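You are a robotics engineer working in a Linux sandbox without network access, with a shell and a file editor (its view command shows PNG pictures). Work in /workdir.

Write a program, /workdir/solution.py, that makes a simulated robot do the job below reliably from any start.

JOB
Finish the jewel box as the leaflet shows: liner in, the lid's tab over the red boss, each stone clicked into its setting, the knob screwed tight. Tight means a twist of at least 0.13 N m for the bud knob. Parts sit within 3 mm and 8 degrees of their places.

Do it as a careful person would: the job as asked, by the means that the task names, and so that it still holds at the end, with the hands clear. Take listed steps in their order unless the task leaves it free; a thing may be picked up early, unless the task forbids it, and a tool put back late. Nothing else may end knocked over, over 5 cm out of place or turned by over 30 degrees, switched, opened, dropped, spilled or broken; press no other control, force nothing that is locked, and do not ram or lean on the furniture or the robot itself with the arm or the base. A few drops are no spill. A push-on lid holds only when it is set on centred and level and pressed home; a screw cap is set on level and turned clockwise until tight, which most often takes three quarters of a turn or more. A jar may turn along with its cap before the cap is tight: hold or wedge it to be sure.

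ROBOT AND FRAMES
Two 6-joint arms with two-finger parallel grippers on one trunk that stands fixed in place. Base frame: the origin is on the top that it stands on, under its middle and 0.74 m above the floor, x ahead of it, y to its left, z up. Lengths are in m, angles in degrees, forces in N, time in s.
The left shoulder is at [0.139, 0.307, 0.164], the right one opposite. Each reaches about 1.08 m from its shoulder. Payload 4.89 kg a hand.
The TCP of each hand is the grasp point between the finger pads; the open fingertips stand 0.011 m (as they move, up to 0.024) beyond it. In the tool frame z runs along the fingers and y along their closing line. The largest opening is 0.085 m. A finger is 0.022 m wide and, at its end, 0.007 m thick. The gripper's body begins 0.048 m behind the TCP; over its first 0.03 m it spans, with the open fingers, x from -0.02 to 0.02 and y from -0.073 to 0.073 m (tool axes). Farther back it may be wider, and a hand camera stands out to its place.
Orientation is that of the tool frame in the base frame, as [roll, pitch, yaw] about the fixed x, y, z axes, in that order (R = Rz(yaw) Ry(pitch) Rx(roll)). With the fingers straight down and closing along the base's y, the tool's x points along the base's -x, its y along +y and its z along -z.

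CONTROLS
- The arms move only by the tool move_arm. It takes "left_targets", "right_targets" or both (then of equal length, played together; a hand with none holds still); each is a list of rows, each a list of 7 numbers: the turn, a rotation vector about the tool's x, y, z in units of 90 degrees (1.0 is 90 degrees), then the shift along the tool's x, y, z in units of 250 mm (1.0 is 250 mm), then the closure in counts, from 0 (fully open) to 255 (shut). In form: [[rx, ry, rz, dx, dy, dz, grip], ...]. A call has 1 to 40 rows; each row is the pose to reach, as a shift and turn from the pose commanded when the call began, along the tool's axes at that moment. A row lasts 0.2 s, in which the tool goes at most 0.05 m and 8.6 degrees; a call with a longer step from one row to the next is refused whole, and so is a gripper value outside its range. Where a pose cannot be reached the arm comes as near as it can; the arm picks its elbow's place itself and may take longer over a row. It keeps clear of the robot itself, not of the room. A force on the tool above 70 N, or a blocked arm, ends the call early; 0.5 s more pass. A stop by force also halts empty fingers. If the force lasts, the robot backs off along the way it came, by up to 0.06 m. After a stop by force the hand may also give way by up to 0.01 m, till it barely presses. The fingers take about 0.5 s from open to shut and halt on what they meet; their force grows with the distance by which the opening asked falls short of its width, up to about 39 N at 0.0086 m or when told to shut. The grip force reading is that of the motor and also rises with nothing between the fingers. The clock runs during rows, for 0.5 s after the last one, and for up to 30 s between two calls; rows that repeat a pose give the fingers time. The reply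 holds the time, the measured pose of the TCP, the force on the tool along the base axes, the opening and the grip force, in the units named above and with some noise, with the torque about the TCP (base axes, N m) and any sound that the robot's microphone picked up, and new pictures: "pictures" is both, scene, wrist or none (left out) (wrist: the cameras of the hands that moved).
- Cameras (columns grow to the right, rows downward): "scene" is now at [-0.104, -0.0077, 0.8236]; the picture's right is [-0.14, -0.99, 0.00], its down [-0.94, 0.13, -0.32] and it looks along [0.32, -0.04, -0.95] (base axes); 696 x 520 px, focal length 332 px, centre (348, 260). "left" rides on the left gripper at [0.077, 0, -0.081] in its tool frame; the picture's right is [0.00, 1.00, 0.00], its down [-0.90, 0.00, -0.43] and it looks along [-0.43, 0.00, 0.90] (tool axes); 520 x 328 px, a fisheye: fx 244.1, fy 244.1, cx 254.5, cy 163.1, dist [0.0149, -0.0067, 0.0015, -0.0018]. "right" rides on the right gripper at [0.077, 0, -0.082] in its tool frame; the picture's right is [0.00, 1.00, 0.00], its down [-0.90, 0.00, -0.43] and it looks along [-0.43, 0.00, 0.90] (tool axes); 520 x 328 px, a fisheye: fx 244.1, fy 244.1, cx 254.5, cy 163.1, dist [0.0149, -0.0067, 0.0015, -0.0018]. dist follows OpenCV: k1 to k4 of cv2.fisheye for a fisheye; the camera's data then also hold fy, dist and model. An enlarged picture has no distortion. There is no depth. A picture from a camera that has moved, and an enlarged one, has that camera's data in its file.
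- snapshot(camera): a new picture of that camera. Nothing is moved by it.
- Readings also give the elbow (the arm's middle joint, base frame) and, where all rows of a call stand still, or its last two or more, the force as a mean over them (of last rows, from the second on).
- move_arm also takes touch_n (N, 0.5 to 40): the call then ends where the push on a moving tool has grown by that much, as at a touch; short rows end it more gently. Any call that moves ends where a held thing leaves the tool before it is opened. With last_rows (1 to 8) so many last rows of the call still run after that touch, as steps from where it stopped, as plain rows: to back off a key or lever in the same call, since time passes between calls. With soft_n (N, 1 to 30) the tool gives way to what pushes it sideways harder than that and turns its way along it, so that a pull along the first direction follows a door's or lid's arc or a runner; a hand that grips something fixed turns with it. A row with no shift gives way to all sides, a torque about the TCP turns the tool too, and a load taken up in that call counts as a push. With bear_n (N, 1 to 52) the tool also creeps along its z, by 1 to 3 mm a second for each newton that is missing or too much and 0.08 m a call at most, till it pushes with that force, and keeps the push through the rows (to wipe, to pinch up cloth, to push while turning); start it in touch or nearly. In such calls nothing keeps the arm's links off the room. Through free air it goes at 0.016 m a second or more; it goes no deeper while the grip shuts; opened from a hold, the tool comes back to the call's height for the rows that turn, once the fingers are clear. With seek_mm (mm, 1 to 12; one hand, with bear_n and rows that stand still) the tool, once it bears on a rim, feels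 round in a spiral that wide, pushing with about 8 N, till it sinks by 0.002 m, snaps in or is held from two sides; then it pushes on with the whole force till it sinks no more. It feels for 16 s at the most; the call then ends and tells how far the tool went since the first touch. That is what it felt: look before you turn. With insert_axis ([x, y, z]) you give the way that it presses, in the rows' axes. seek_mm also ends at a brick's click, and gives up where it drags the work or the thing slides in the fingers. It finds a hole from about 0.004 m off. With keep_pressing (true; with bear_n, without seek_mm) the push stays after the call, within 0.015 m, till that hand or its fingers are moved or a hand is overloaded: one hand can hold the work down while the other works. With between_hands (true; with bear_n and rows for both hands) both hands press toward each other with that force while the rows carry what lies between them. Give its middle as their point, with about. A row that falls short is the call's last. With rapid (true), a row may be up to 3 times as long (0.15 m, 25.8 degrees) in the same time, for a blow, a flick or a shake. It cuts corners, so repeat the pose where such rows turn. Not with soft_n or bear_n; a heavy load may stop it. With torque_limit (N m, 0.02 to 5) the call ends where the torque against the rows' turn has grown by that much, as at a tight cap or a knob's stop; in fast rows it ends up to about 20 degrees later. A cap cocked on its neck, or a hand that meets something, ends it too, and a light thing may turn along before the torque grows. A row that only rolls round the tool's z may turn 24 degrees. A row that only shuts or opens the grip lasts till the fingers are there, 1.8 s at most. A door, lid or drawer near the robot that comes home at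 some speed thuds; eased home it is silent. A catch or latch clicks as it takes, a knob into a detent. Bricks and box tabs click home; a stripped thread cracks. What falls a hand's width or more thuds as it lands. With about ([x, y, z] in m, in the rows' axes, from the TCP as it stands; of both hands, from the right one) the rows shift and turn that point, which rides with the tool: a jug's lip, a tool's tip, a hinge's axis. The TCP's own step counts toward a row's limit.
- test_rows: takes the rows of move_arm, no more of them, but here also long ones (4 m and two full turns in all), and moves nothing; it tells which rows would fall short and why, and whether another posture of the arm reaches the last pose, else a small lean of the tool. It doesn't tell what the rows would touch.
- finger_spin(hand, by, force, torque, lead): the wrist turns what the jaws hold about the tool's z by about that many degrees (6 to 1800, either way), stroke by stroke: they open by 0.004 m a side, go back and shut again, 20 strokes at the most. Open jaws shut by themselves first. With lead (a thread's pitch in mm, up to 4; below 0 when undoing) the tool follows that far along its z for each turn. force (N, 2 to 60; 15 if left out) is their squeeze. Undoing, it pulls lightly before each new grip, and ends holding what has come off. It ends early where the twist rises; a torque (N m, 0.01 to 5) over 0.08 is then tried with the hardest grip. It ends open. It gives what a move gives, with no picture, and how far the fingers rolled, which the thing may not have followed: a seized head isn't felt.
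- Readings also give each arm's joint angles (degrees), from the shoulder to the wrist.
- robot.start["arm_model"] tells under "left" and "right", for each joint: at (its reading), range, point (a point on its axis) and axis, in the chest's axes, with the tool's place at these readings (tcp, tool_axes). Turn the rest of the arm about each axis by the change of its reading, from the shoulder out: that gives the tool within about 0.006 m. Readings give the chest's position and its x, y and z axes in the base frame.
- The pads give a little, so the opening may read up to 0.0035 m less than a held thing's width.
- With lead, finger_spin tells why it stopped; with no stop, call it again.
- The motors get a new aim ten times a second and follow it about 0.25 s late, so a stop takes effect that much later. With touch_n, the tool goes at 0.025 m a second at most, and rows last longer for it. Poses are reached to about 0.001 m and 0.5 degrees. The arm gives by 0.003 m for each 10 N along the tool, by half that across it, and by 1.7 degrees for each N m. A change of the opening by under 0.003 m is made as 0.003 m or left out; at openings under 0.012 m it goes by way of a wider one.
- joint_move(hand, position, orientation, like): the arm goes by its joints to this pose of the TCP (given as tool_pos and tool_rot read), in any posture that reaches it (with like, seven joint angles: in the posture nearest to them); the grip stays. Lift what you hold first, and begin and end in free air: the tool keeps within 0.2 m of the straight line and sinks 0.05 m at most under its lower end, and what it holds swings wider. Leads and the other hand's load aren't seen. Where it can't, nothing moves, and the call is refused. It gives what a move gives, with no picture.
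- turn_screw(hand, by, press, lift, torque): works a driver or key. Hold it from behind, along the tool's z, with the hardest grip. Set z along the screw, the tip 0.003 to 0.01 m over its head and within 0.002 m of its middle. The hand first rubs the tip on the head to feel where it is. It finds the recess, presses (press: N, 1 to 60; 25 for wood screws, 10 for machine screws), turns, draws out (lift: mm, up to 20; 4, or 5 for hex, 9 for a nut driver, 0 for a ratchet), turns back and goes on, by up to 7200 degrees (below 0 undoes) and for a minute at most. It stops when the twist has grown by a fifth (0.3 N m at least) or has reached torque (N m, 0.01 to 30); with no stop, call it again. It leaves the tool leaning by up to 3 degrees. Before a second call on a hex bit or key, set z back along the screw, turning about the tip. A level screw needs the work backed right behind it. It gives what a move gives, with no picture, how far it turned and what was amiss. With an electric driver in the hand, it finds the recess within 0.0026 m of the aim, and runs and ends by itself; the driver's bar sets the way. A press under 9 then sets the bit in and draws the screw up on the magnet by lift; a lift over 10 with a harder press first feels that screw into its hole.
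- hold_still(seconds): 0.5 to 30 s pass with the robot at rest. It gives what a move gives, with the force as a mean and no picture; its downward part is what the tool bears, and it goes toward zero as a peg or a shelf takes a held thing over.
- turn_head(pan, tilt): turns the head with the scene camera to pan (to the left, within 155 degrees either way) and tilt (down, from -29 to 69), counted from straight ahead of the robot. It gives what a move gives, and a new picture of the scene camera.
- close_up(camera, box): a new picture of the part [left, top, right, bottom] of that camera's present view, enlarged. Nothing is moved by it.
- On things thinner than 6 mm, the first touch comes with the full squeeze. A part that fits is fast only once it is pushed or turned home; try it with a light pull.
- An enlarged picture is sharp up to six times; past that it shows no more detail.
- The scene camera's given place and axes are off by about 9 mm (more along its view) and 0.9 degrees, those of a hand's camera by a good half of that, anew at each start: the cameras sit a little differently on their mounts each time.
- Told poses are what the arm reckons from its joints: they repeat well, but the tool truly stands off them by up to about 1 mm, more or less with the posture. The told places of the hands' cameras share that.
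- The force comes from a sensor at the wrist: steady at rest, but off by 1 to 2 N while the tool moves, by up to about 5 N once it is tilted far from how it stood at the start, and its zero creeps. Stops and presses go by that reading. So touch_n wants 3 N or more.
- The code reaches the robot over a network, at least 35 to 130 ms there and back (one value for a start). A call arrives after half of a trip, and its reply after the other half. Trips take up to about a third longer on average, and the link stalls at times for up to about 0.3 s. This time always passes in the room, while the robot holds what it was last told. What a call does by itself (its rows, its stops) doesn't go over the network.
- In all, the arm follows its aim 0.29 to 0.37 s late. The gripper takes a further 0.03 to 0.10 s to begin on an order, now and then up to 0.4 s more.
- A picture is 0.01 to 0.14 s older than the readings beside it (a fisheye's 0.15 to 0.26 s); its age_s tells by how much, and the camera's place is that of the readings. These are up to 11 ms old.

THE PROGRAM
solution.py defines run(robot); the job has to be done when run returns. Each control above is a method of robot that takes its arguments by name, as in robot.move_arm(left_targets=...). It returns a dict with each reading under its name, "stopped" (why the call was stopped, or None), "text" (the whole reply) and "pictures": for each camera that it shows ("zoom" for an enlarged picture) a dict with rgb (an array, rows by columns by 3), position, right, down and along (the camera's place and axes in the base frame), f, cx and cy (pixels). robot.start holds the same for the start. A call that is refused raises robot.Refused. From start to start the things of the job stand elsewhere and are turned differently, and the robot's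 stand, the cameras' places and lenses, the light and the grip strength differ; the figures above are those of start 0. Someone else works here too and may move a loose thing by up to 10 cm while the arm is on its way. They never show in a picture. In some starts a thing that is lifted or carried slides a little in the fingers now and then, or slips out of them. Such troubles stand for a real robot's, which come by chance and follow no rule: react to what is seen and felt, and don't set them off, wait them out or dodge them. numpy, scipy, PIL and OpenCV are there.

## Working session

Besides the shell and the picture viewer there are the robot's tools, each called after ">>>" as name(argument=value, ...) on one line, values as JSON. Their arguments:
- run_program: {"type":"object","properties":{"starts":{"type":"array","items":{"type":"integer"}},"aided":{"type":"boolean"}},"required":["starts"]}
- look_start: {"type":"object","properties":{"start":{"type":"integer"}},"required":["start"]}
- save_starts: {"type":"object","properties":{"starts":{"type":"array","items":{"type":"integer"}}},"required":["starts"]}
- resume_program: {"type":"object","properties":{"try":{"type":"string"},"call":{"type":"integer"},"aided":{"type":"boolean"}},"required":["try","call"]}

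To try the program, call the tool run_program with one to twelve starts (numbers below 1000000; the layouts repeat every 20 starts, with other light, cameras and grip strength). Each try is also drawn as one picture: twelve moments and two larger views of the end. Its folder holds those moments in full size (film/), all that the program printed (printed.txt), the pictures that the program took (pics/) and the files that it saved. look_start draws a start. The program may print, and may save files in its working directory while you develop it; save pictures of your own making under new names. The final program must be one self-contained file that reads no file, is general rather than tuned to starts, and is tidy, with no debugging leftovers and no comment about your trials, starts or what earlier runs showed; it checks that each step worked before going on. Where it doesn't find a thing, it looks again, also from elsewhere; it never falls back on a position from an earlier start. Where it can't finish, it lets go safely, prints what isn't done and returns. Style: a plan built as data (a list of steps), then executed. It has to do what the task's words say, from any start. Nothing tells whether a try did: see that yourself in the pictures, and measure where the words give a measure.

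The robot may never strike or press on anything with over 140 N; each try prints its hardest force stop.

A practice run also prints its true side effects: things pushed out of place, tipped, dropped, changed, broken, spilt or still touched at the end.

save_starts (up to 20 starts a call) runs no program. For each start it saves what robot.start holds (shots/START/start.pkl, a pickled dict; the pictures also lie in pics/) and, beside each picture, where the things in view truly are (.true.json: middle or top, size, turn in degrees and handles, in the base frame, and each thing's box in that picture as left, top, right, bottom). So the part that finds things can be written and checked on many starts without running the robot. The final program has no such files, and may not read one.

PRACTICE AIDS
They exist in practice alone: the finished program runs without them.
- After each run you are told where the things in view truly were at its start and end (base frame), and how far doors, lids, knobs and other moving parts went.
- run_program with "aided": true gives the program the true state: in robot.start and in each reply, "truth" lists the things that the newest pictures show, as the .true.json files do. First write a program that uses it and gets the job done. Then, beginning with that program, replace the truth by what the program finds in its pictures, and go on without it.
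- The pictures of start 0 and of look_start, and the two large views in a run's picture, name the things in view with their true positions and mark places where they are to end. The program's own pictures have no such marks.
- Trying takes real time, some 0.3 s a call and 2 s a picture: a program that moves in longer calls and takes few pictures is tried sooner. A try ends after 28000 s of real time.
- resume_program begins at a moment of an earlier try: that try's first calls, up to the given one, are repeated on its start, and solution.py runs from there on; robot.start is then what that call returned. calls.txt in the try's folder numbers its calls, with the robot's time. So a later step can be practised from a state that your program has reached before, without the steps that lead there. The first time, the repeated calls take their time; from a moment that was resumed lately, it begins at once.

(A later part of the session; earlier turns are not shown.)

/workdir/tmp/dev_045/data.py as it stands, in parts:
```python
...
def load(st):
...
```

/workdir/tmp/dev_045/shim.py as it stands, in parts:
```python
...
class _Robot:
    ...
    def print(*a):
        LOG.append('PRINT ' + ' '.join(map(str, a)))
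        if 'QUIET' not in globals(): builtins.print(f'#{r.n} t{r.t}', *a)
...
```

```bash
cd /workdir && cat > tmp/sheet_liner.py <<'E'
import glob, os
from PIL import Image, ImageDraw
rows=[]
for s in range(56,68):
    fs=sorted(glob.glob(f'runs/045_start{s}/pics/*_zoom.png'))
    nums=[int(os.path.basename(f)[:3]) for f in fs]
    lo={61:100,67:133}.get(s,70)
    sel=[f for f,n in zip(fs,nums) if n>=lo][:2]
    rows.append((s,sel))
W,H=390,290
sheet=Image.new('RGB',(W*4,H*6))
for i,(s,sel) in enumerate(rows):
    for j,f in enumerate(sel):
        im=Image.open(f).convert('RGB'); im.thumbnail((W,H))
        ImageDraw.Draw(im).text((4,4),f'{s} {os.path.basename(f)}',fill=(255,255,0))
        sheet.paste(im,(((i%2)*2+j)*W,(i//2)*H))
sheet.save('tmp/sheet_liner_045.png')
E
python3 tmp/sheet_liner.py; sed -n 1146,1298p solution.py
```

```text
    def put_in(self, step, lenience):
        """Takes the load to its seat, presses or screws it home, and lets go."""
        arm = self.arm
        if step.kind.large:
            self.go_over_seat(step)
        self.check_load(arm.look() if step.kind.large else self.measure_host(), lenience)
        seated = self.go_over_seat(step)
        arm.clicked = False
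        arm.lower(raised(seated, -0.003), touch=3)
        self.press_home(step, seated[2])
        if step.thread:
            self.screw_down(seated[2] - step.thread)
        arm.let_go()
        if step.kind is LID:
            self.host = replace(step.target(self.host), clarity=1.0)

    def press_home(self, step, height):
        """Presses the load until it is down at this height of the TCP and, if it is to, has clicked."""
        arm = self.arm
        proud = arm.pose[2] - height
        if -0.004 < proud < step.entry + 0.003:
            proud = arm.press(step.press) - height
            if proud > 0.002 and not arm.clicked:
                arm.stay(5, bear_n=step.press, seek_mm=3)
                proud = arm.press(step.press) - height
            if step.clicks and not arm.clicked:
                arm.press(2.4 * step.press)
        if step.clicks and arm.clicked:
            return
        if abs(proud) > 0.002:
            raise Trouble(f"the {step.kind.name} did not go home")
        if step.clicks:
            arm.load = replace(arm.load, kind=step.kind.tipped.tipped)
            raise Trouble(f"the {step.kind.name} went down without a click, as it does upside down")

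    def screw_down(self, height):
        """Spins the load down its thread until it seats, which has to be at this height of the TCP."""
        arm = self.arm
        load, arm.load = arm.load, None
        if not any(arm.spin(1800) for _ in range(4)) or arm.pose[2] > height + 0.002:
            any(arm.spin(-1800) for _ in range(4))
            arm.grip(0)
            arm.load = load
            raise Trouble(f"the {load.kind.name} did not run down its thread")

    def reach_around_middle(self):
        """Brings the open fingers down around the uppermost part in the middle of the lid, clear of the stones."""
        fitted = [step.target(self.host) for step in self.done if step.kind in (COLLAR, KNOB)]
        part = [self.host, *fitted][-1]
        pose = raised(grasp_pose(part, 45, 0, 0)[0], 0.002)
        self.go_above(pose[None], 0, 0.04, part.kind.grip + PLAY, things=[])
        if not self.arm.lower(pose):
            raise Trouble(f"the fingers met something beside the {part.kind.name}")

    def shift_host(self, shift):
        """Slides the closed box till it stands this far ahead of its own place."""
        if shift == self.shift:
            return
        self.reach_around_middle()
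        arm, start = self.arm, self.arm.aim
        arm.grip(0)
        arm.lower(start + [shift - self.shift, 0, 0, 0, 0], touch=25)
        self.host, self.shift = replace(self.host, at=self.host.at + (arm.aim - start)[:3] * [1, 1, 0]), shift
        arm.let_go()
        arm.rise()
        self.measure_host()

    def tighten(self, step):
        """Grips the fitted part and twists it tight. A light push keeps the box from turning along."""
        for _ in range(3):
            self.reach_around_middle()
            if self.arm.wring(step.twist, step.press):
                return
            self.arm.rise()
        raise Trouble(f"the {step.kind.name} does not come tight")

    # -- steps

    def free_hand(self):
        """Empties the hand at work; gives what it set down."""
        if self.arm and self.arm.load:
            return self.set_down()
        if self.arm:
            self.arm.let_go()

    def recover(self, step):
        """Looks round anew after a mishap; gives the step's part if it had to be taken off the box."""
        self.survey()
        needed = sum(other.kind is step.kind and not other.twist for other in self.to_do)
        if not self.host or len(self.lying_about(step.kind)) >= needed:
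            return None
        return self.clear_host(step)

    def attempt(self, step, number):
        """One go at the step; `number` counts the ones before it."""
        part = self.free_hand()
        if number and not part:
            part = self.recover(step)
        elif not self.host:
            self.survey()
        if number or not self.done:
            self.find_host()
        if step.twist:
            self.tighten(step)
        else:
            in_the_open = any(np.linalg.norm(thing.at) > 0.11 for thing in self.lying_about(step.kind))
            if number > 1 and self.host.kind is LID and not in_the_open:
                self.shift_host(0.04)   # a fallen part may lie between the box and the mast
            self.fetch(part or self.choose(step.kind, number))
            self.put_in(step, lenience=1 + 0.2 * max(number - 1, 0))
        self.done.append(self.to_do.pop(0))
        with suppress(Trouble, self.robot.Refused):     # the step is done; the next one sees to any mishap here
            self.arm.rise()
            self.measure_host()
            self.shift_host(0.0)

    def do(self, step):
        for number in range(10):
            try:
                return self.attempt(step, number)
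            except (Trouble, self.robot.Refused) as trouble:
                print(f"To {step}: {trouble}.")
                self.upset.add(step.kind)
        raise Trouble(f"Could not {step}")


CLICK = dict(entry=0.004, press=20, clicks=True)
PLAN = [
    Step(LINER, (0, 0, 0.004), (90, -90), entry=0.036, press=6),
    Step(LID, (0, 0, 0.034), (0,), entry=0.007, press=15),
    *[Step(TURQUOISE, (x, y, 0.01), QUARTERS, **CLICK) for x in (0.045, -0.045) for y in (0.045, -0.045)],
    *[Step(CORAL, (x, 0, 0.01), **CLICK) for x in (0.045, -0.045)],
    *[Step(LAPIS, (0, y, 0.01), **CLICK) for y in (0.045, -0.045)],
    Step(COLLAR, (0, 0, 0.023), tuple(range(15, 360, 30)), entry=0.017, press=6),
    Step(KNOB, (0, 0, 0.031), entry=0.004, press=4, thread=0.0056),
    Step(KNOB, (0, 0, 0.031), press=5, twist=0.18),
]


def run(robot):
    bench = Bench(robot, PLAN)
    try:
        for arm in reversed(bench.arms):
            arm.park()
        for step in PLAN:
            bench.do(step)
    except (Trouble, robot.Refused) as trouble:
        print(f"{trouble}. Not done:", "; ".join(map(str, bench.to_do)))
    for tidy_up in (bench.free_hand, lambda: bench.shift_host(0.0), lambda: bench.use(None)):
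        try:
            tidy_up()
        except (Trouble, robot.Refused) as trouble:
            print(f"While tidying up: {trouble}.")
```

View /workdir/tmp/sheet_liner_045.png

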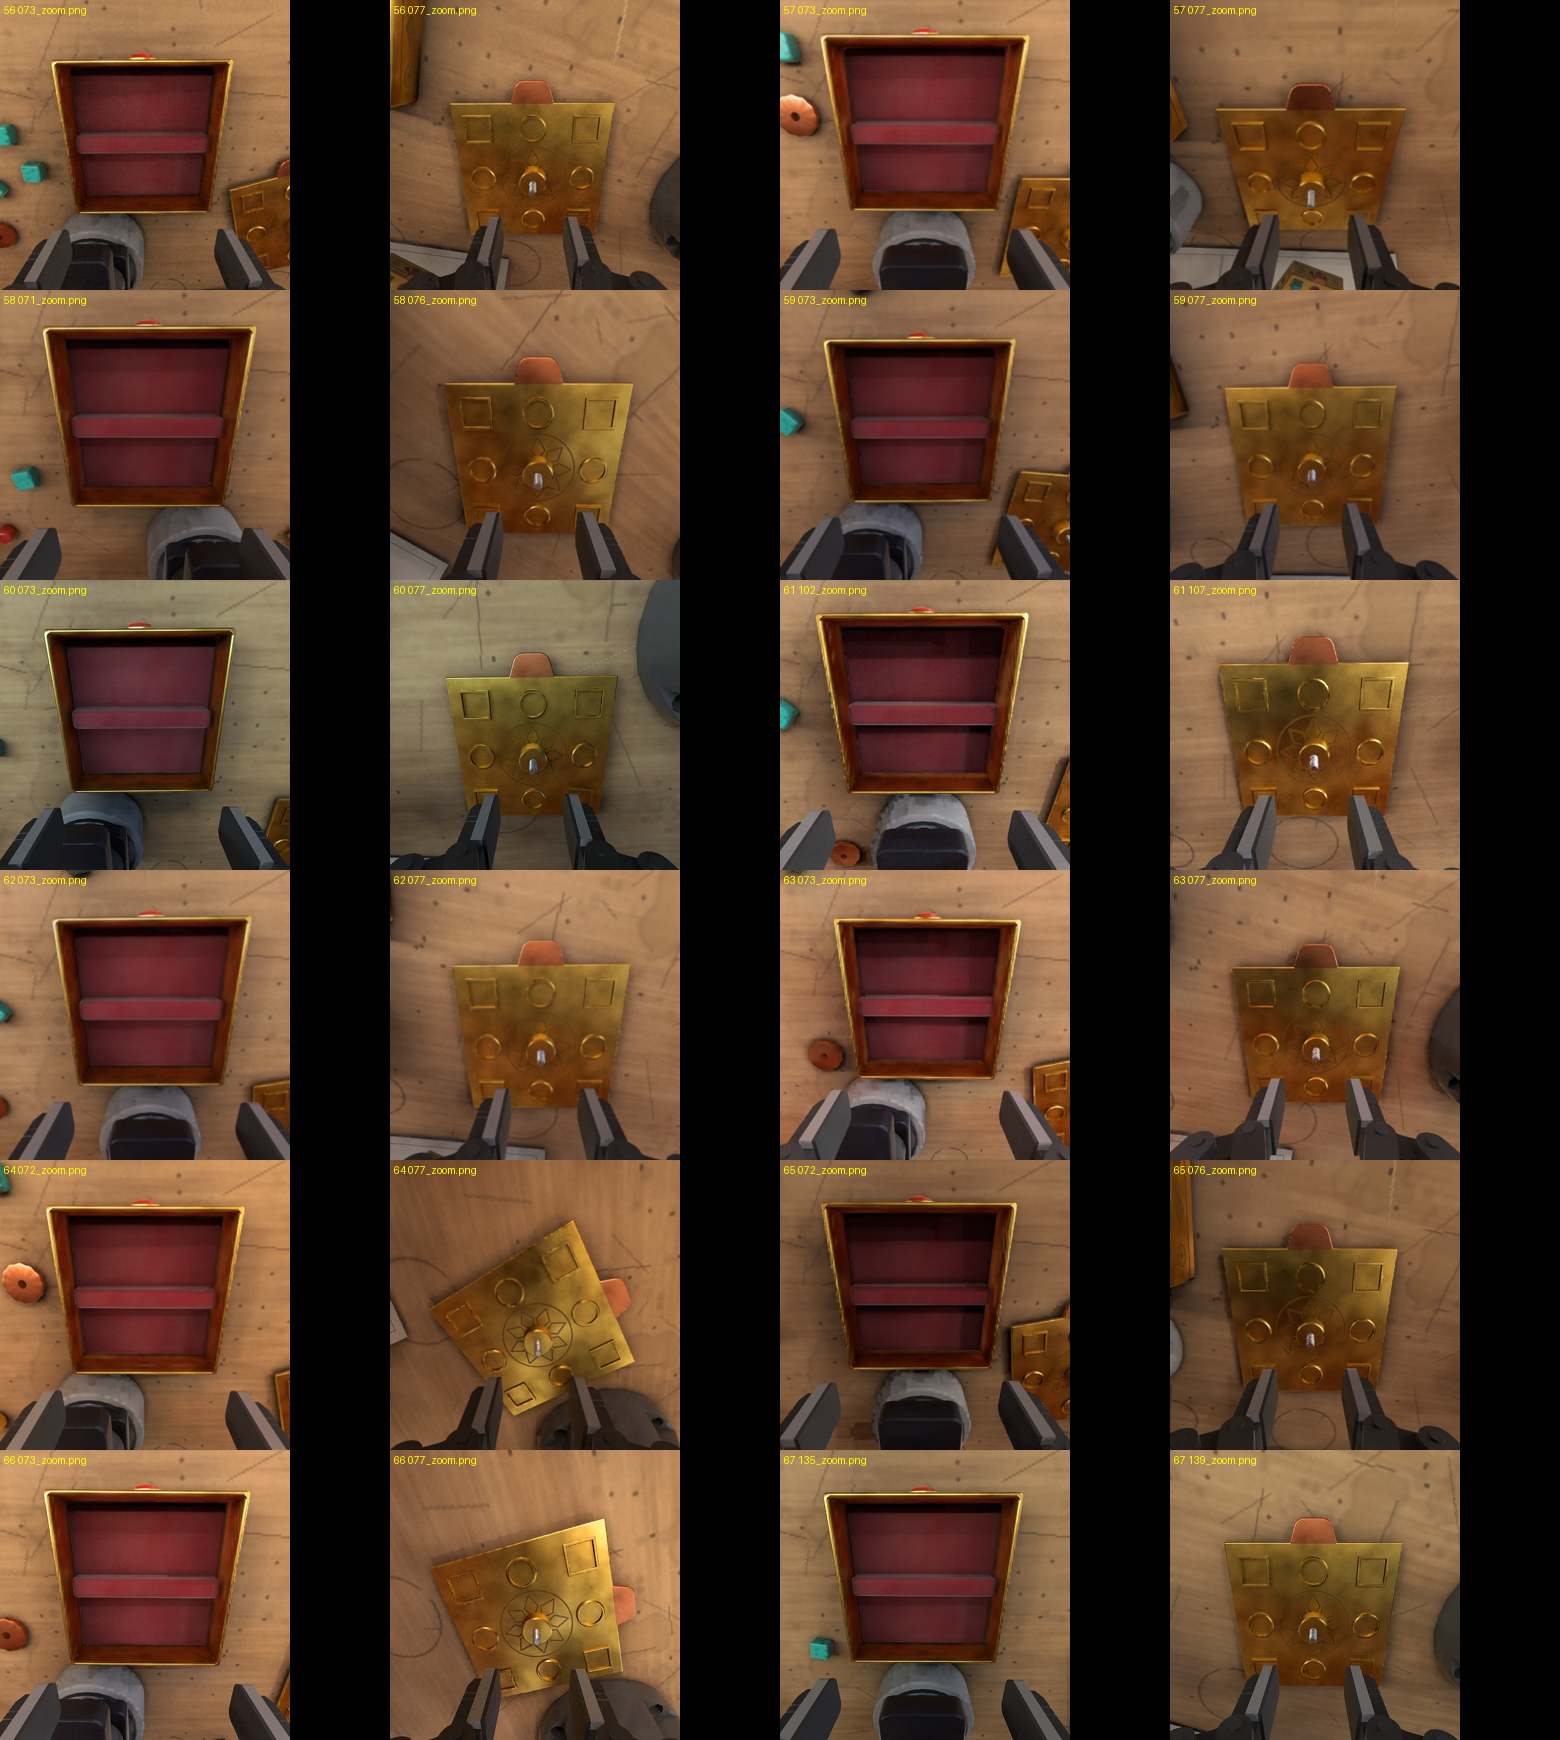

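```bash
cd /workdir && for s in 58 61 62 67; do echo "== $s"; python3 - <<E
import glob,json,os
for f in sorted(glob.glob('runs/045_start$s/pics/*_zoom.json')):
    j=json.load(open(f))
    p=j.get('position')
    if p and p[2]>0.6: print(os.path.basename(f), [round(x,3) for x in p])
E
done
```

```text
== 58
009_zoom.json [-0.105, -0.007, 0.823]
010_zoom.json [-0.105, -0.007, 0.823]
089_zoom.json [-0.105, -0.007, 0.823]
090_zoom.json [-0.105, -0.007, 0.823]
== 61
009_zoom.json [-0.104, -0.003, 0.823]
010_zoom.json [-0.104, -0.003, 0.823]
057_zoom.json [-0.104, -0.003, 0.823]
058_zoom.json [-0.104, -0.003, 0.823]
== 62
009_zoom.json [-0.101, 0.015, 0.826]
010_zoom.json [-0.101, 0.015, 0.826]
411_zoom.json [-0.101, 0.015, 0.826]
413_zoom.json [-0.101, 0.015, 0.826]
== 67
009_zoom.json [-0.1, 0.003, 0.826]
010_zoom.json [-0.1, 0.003, 0.826]
058_zoom.json [-0.1, 0.003, 0.826]
059_zoom.json [-0.1, 0.003, 0.826]
```

```bash
cd /workdir && python3 - <<'E'
from PIL import Image, ImageDraw
sets={58:('009','010','089','090'),61:('009','010','057','058'),62:('009','010','411','413'),67:('009','010','058','059')}
W,H=440,400
sheet=Image.new('RGB',(W*4,H*4))
for i,(s,ns) in enumerate(sets.items()):
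    for j,n in enumerate(ns):
        im=Image.open(f'runs/045_start{s}/pics/{n}_zoom.png').convert('RGB'); im.thumbnail((W,H))
        ImageDraw.Draw(im).text((4,4),f'{s} {n} '+('before' if j<2 else 'after'),fill=(255,255,0))
        sheet.paste(im,(j*W,i*H))
sheet.save('tmp/sheet_moved_045.png')
E
```

```text
(no output)
```

View /workdir/tmp/sheet_moved_045.png

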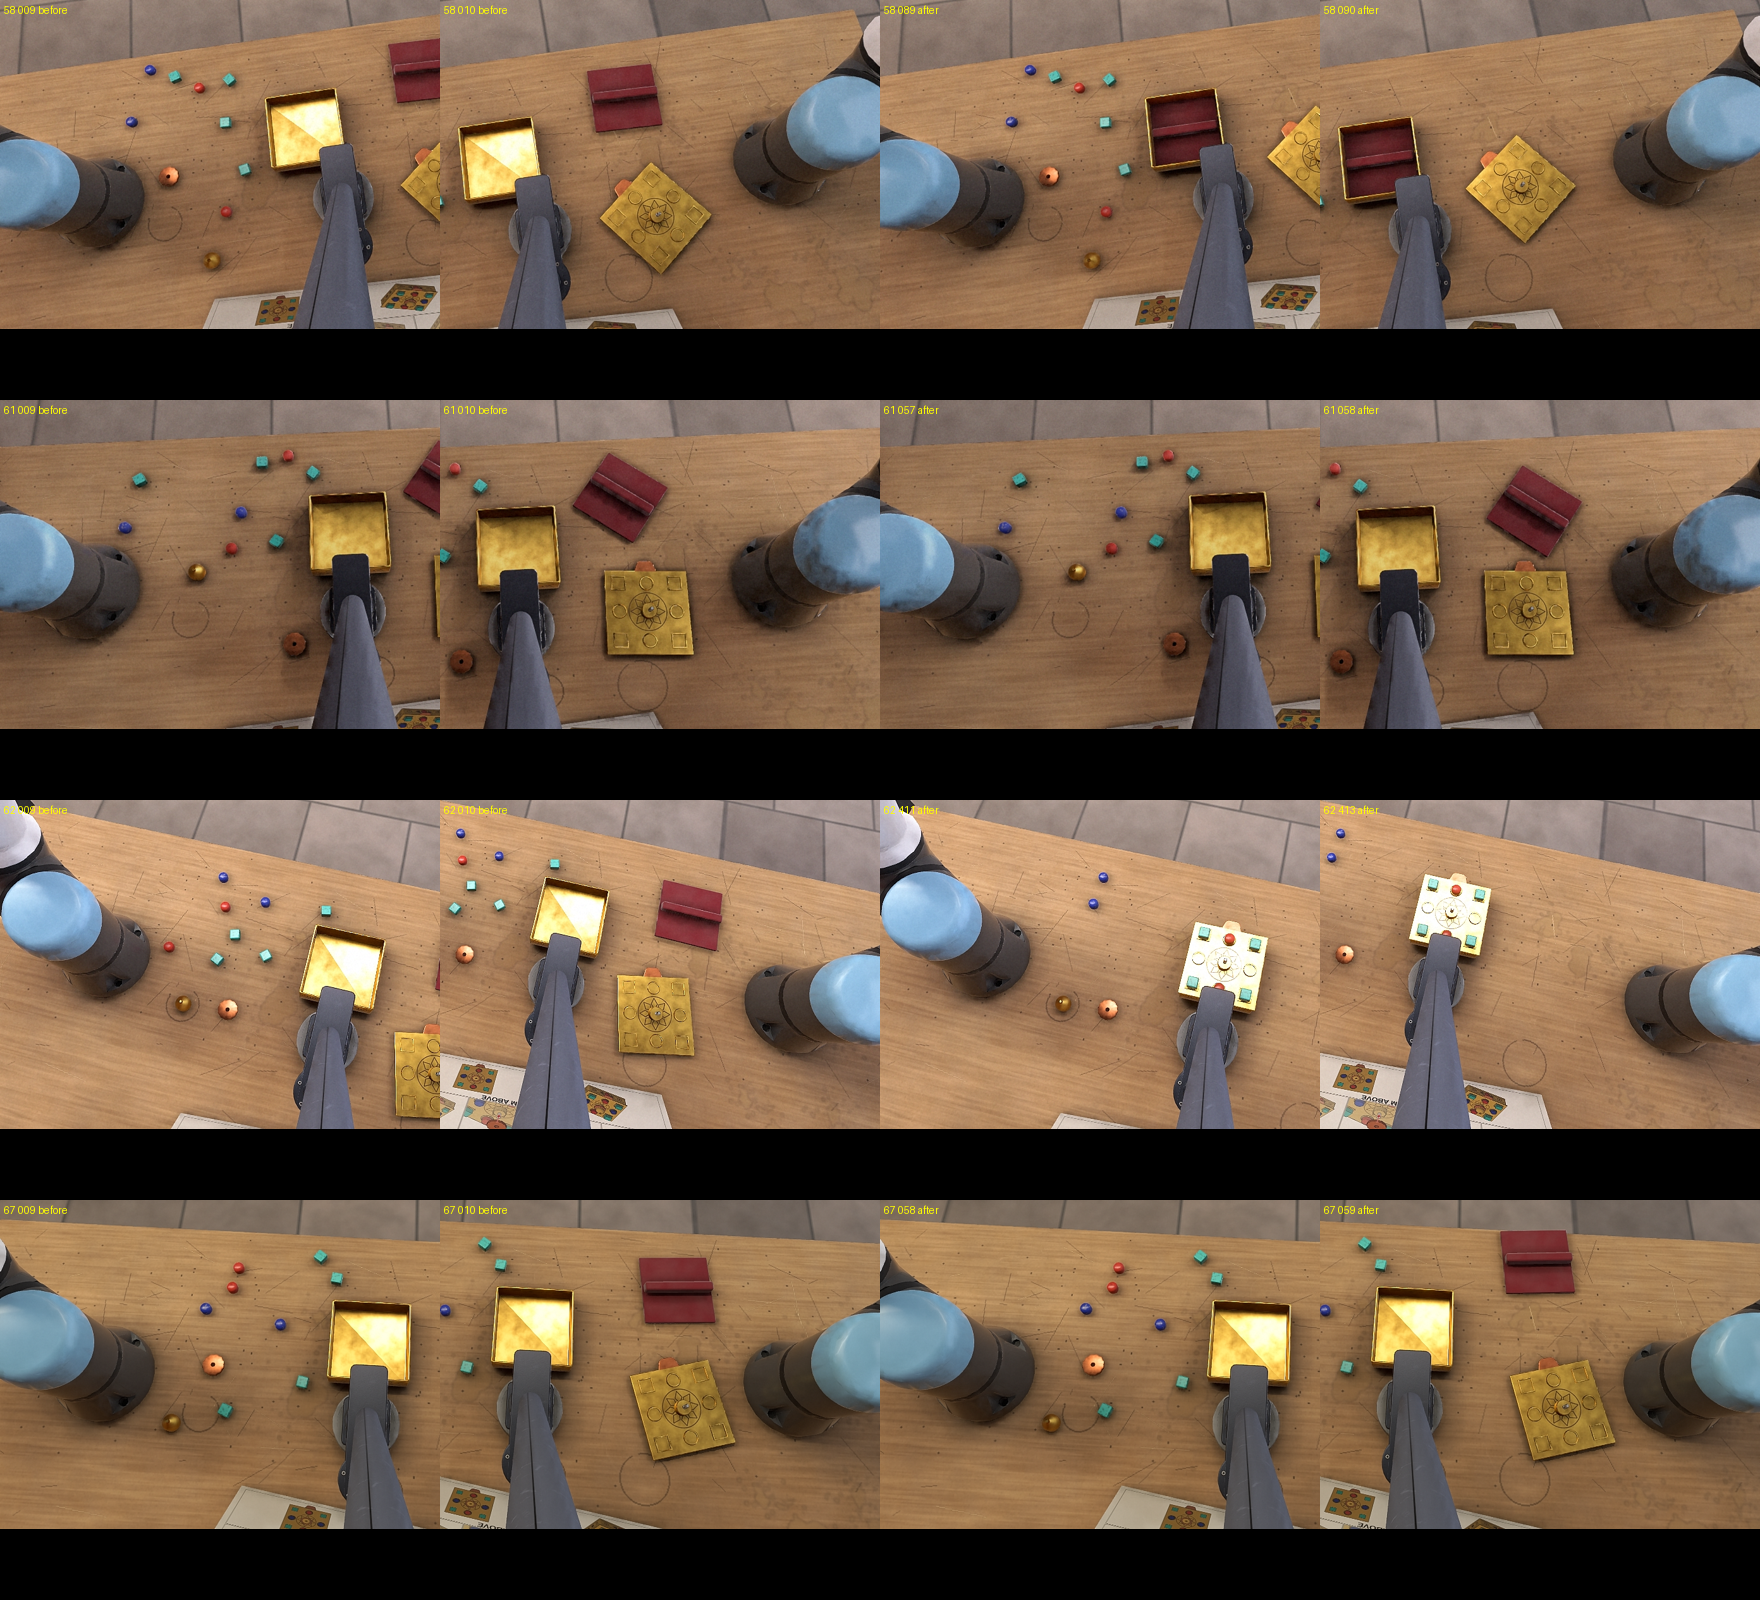

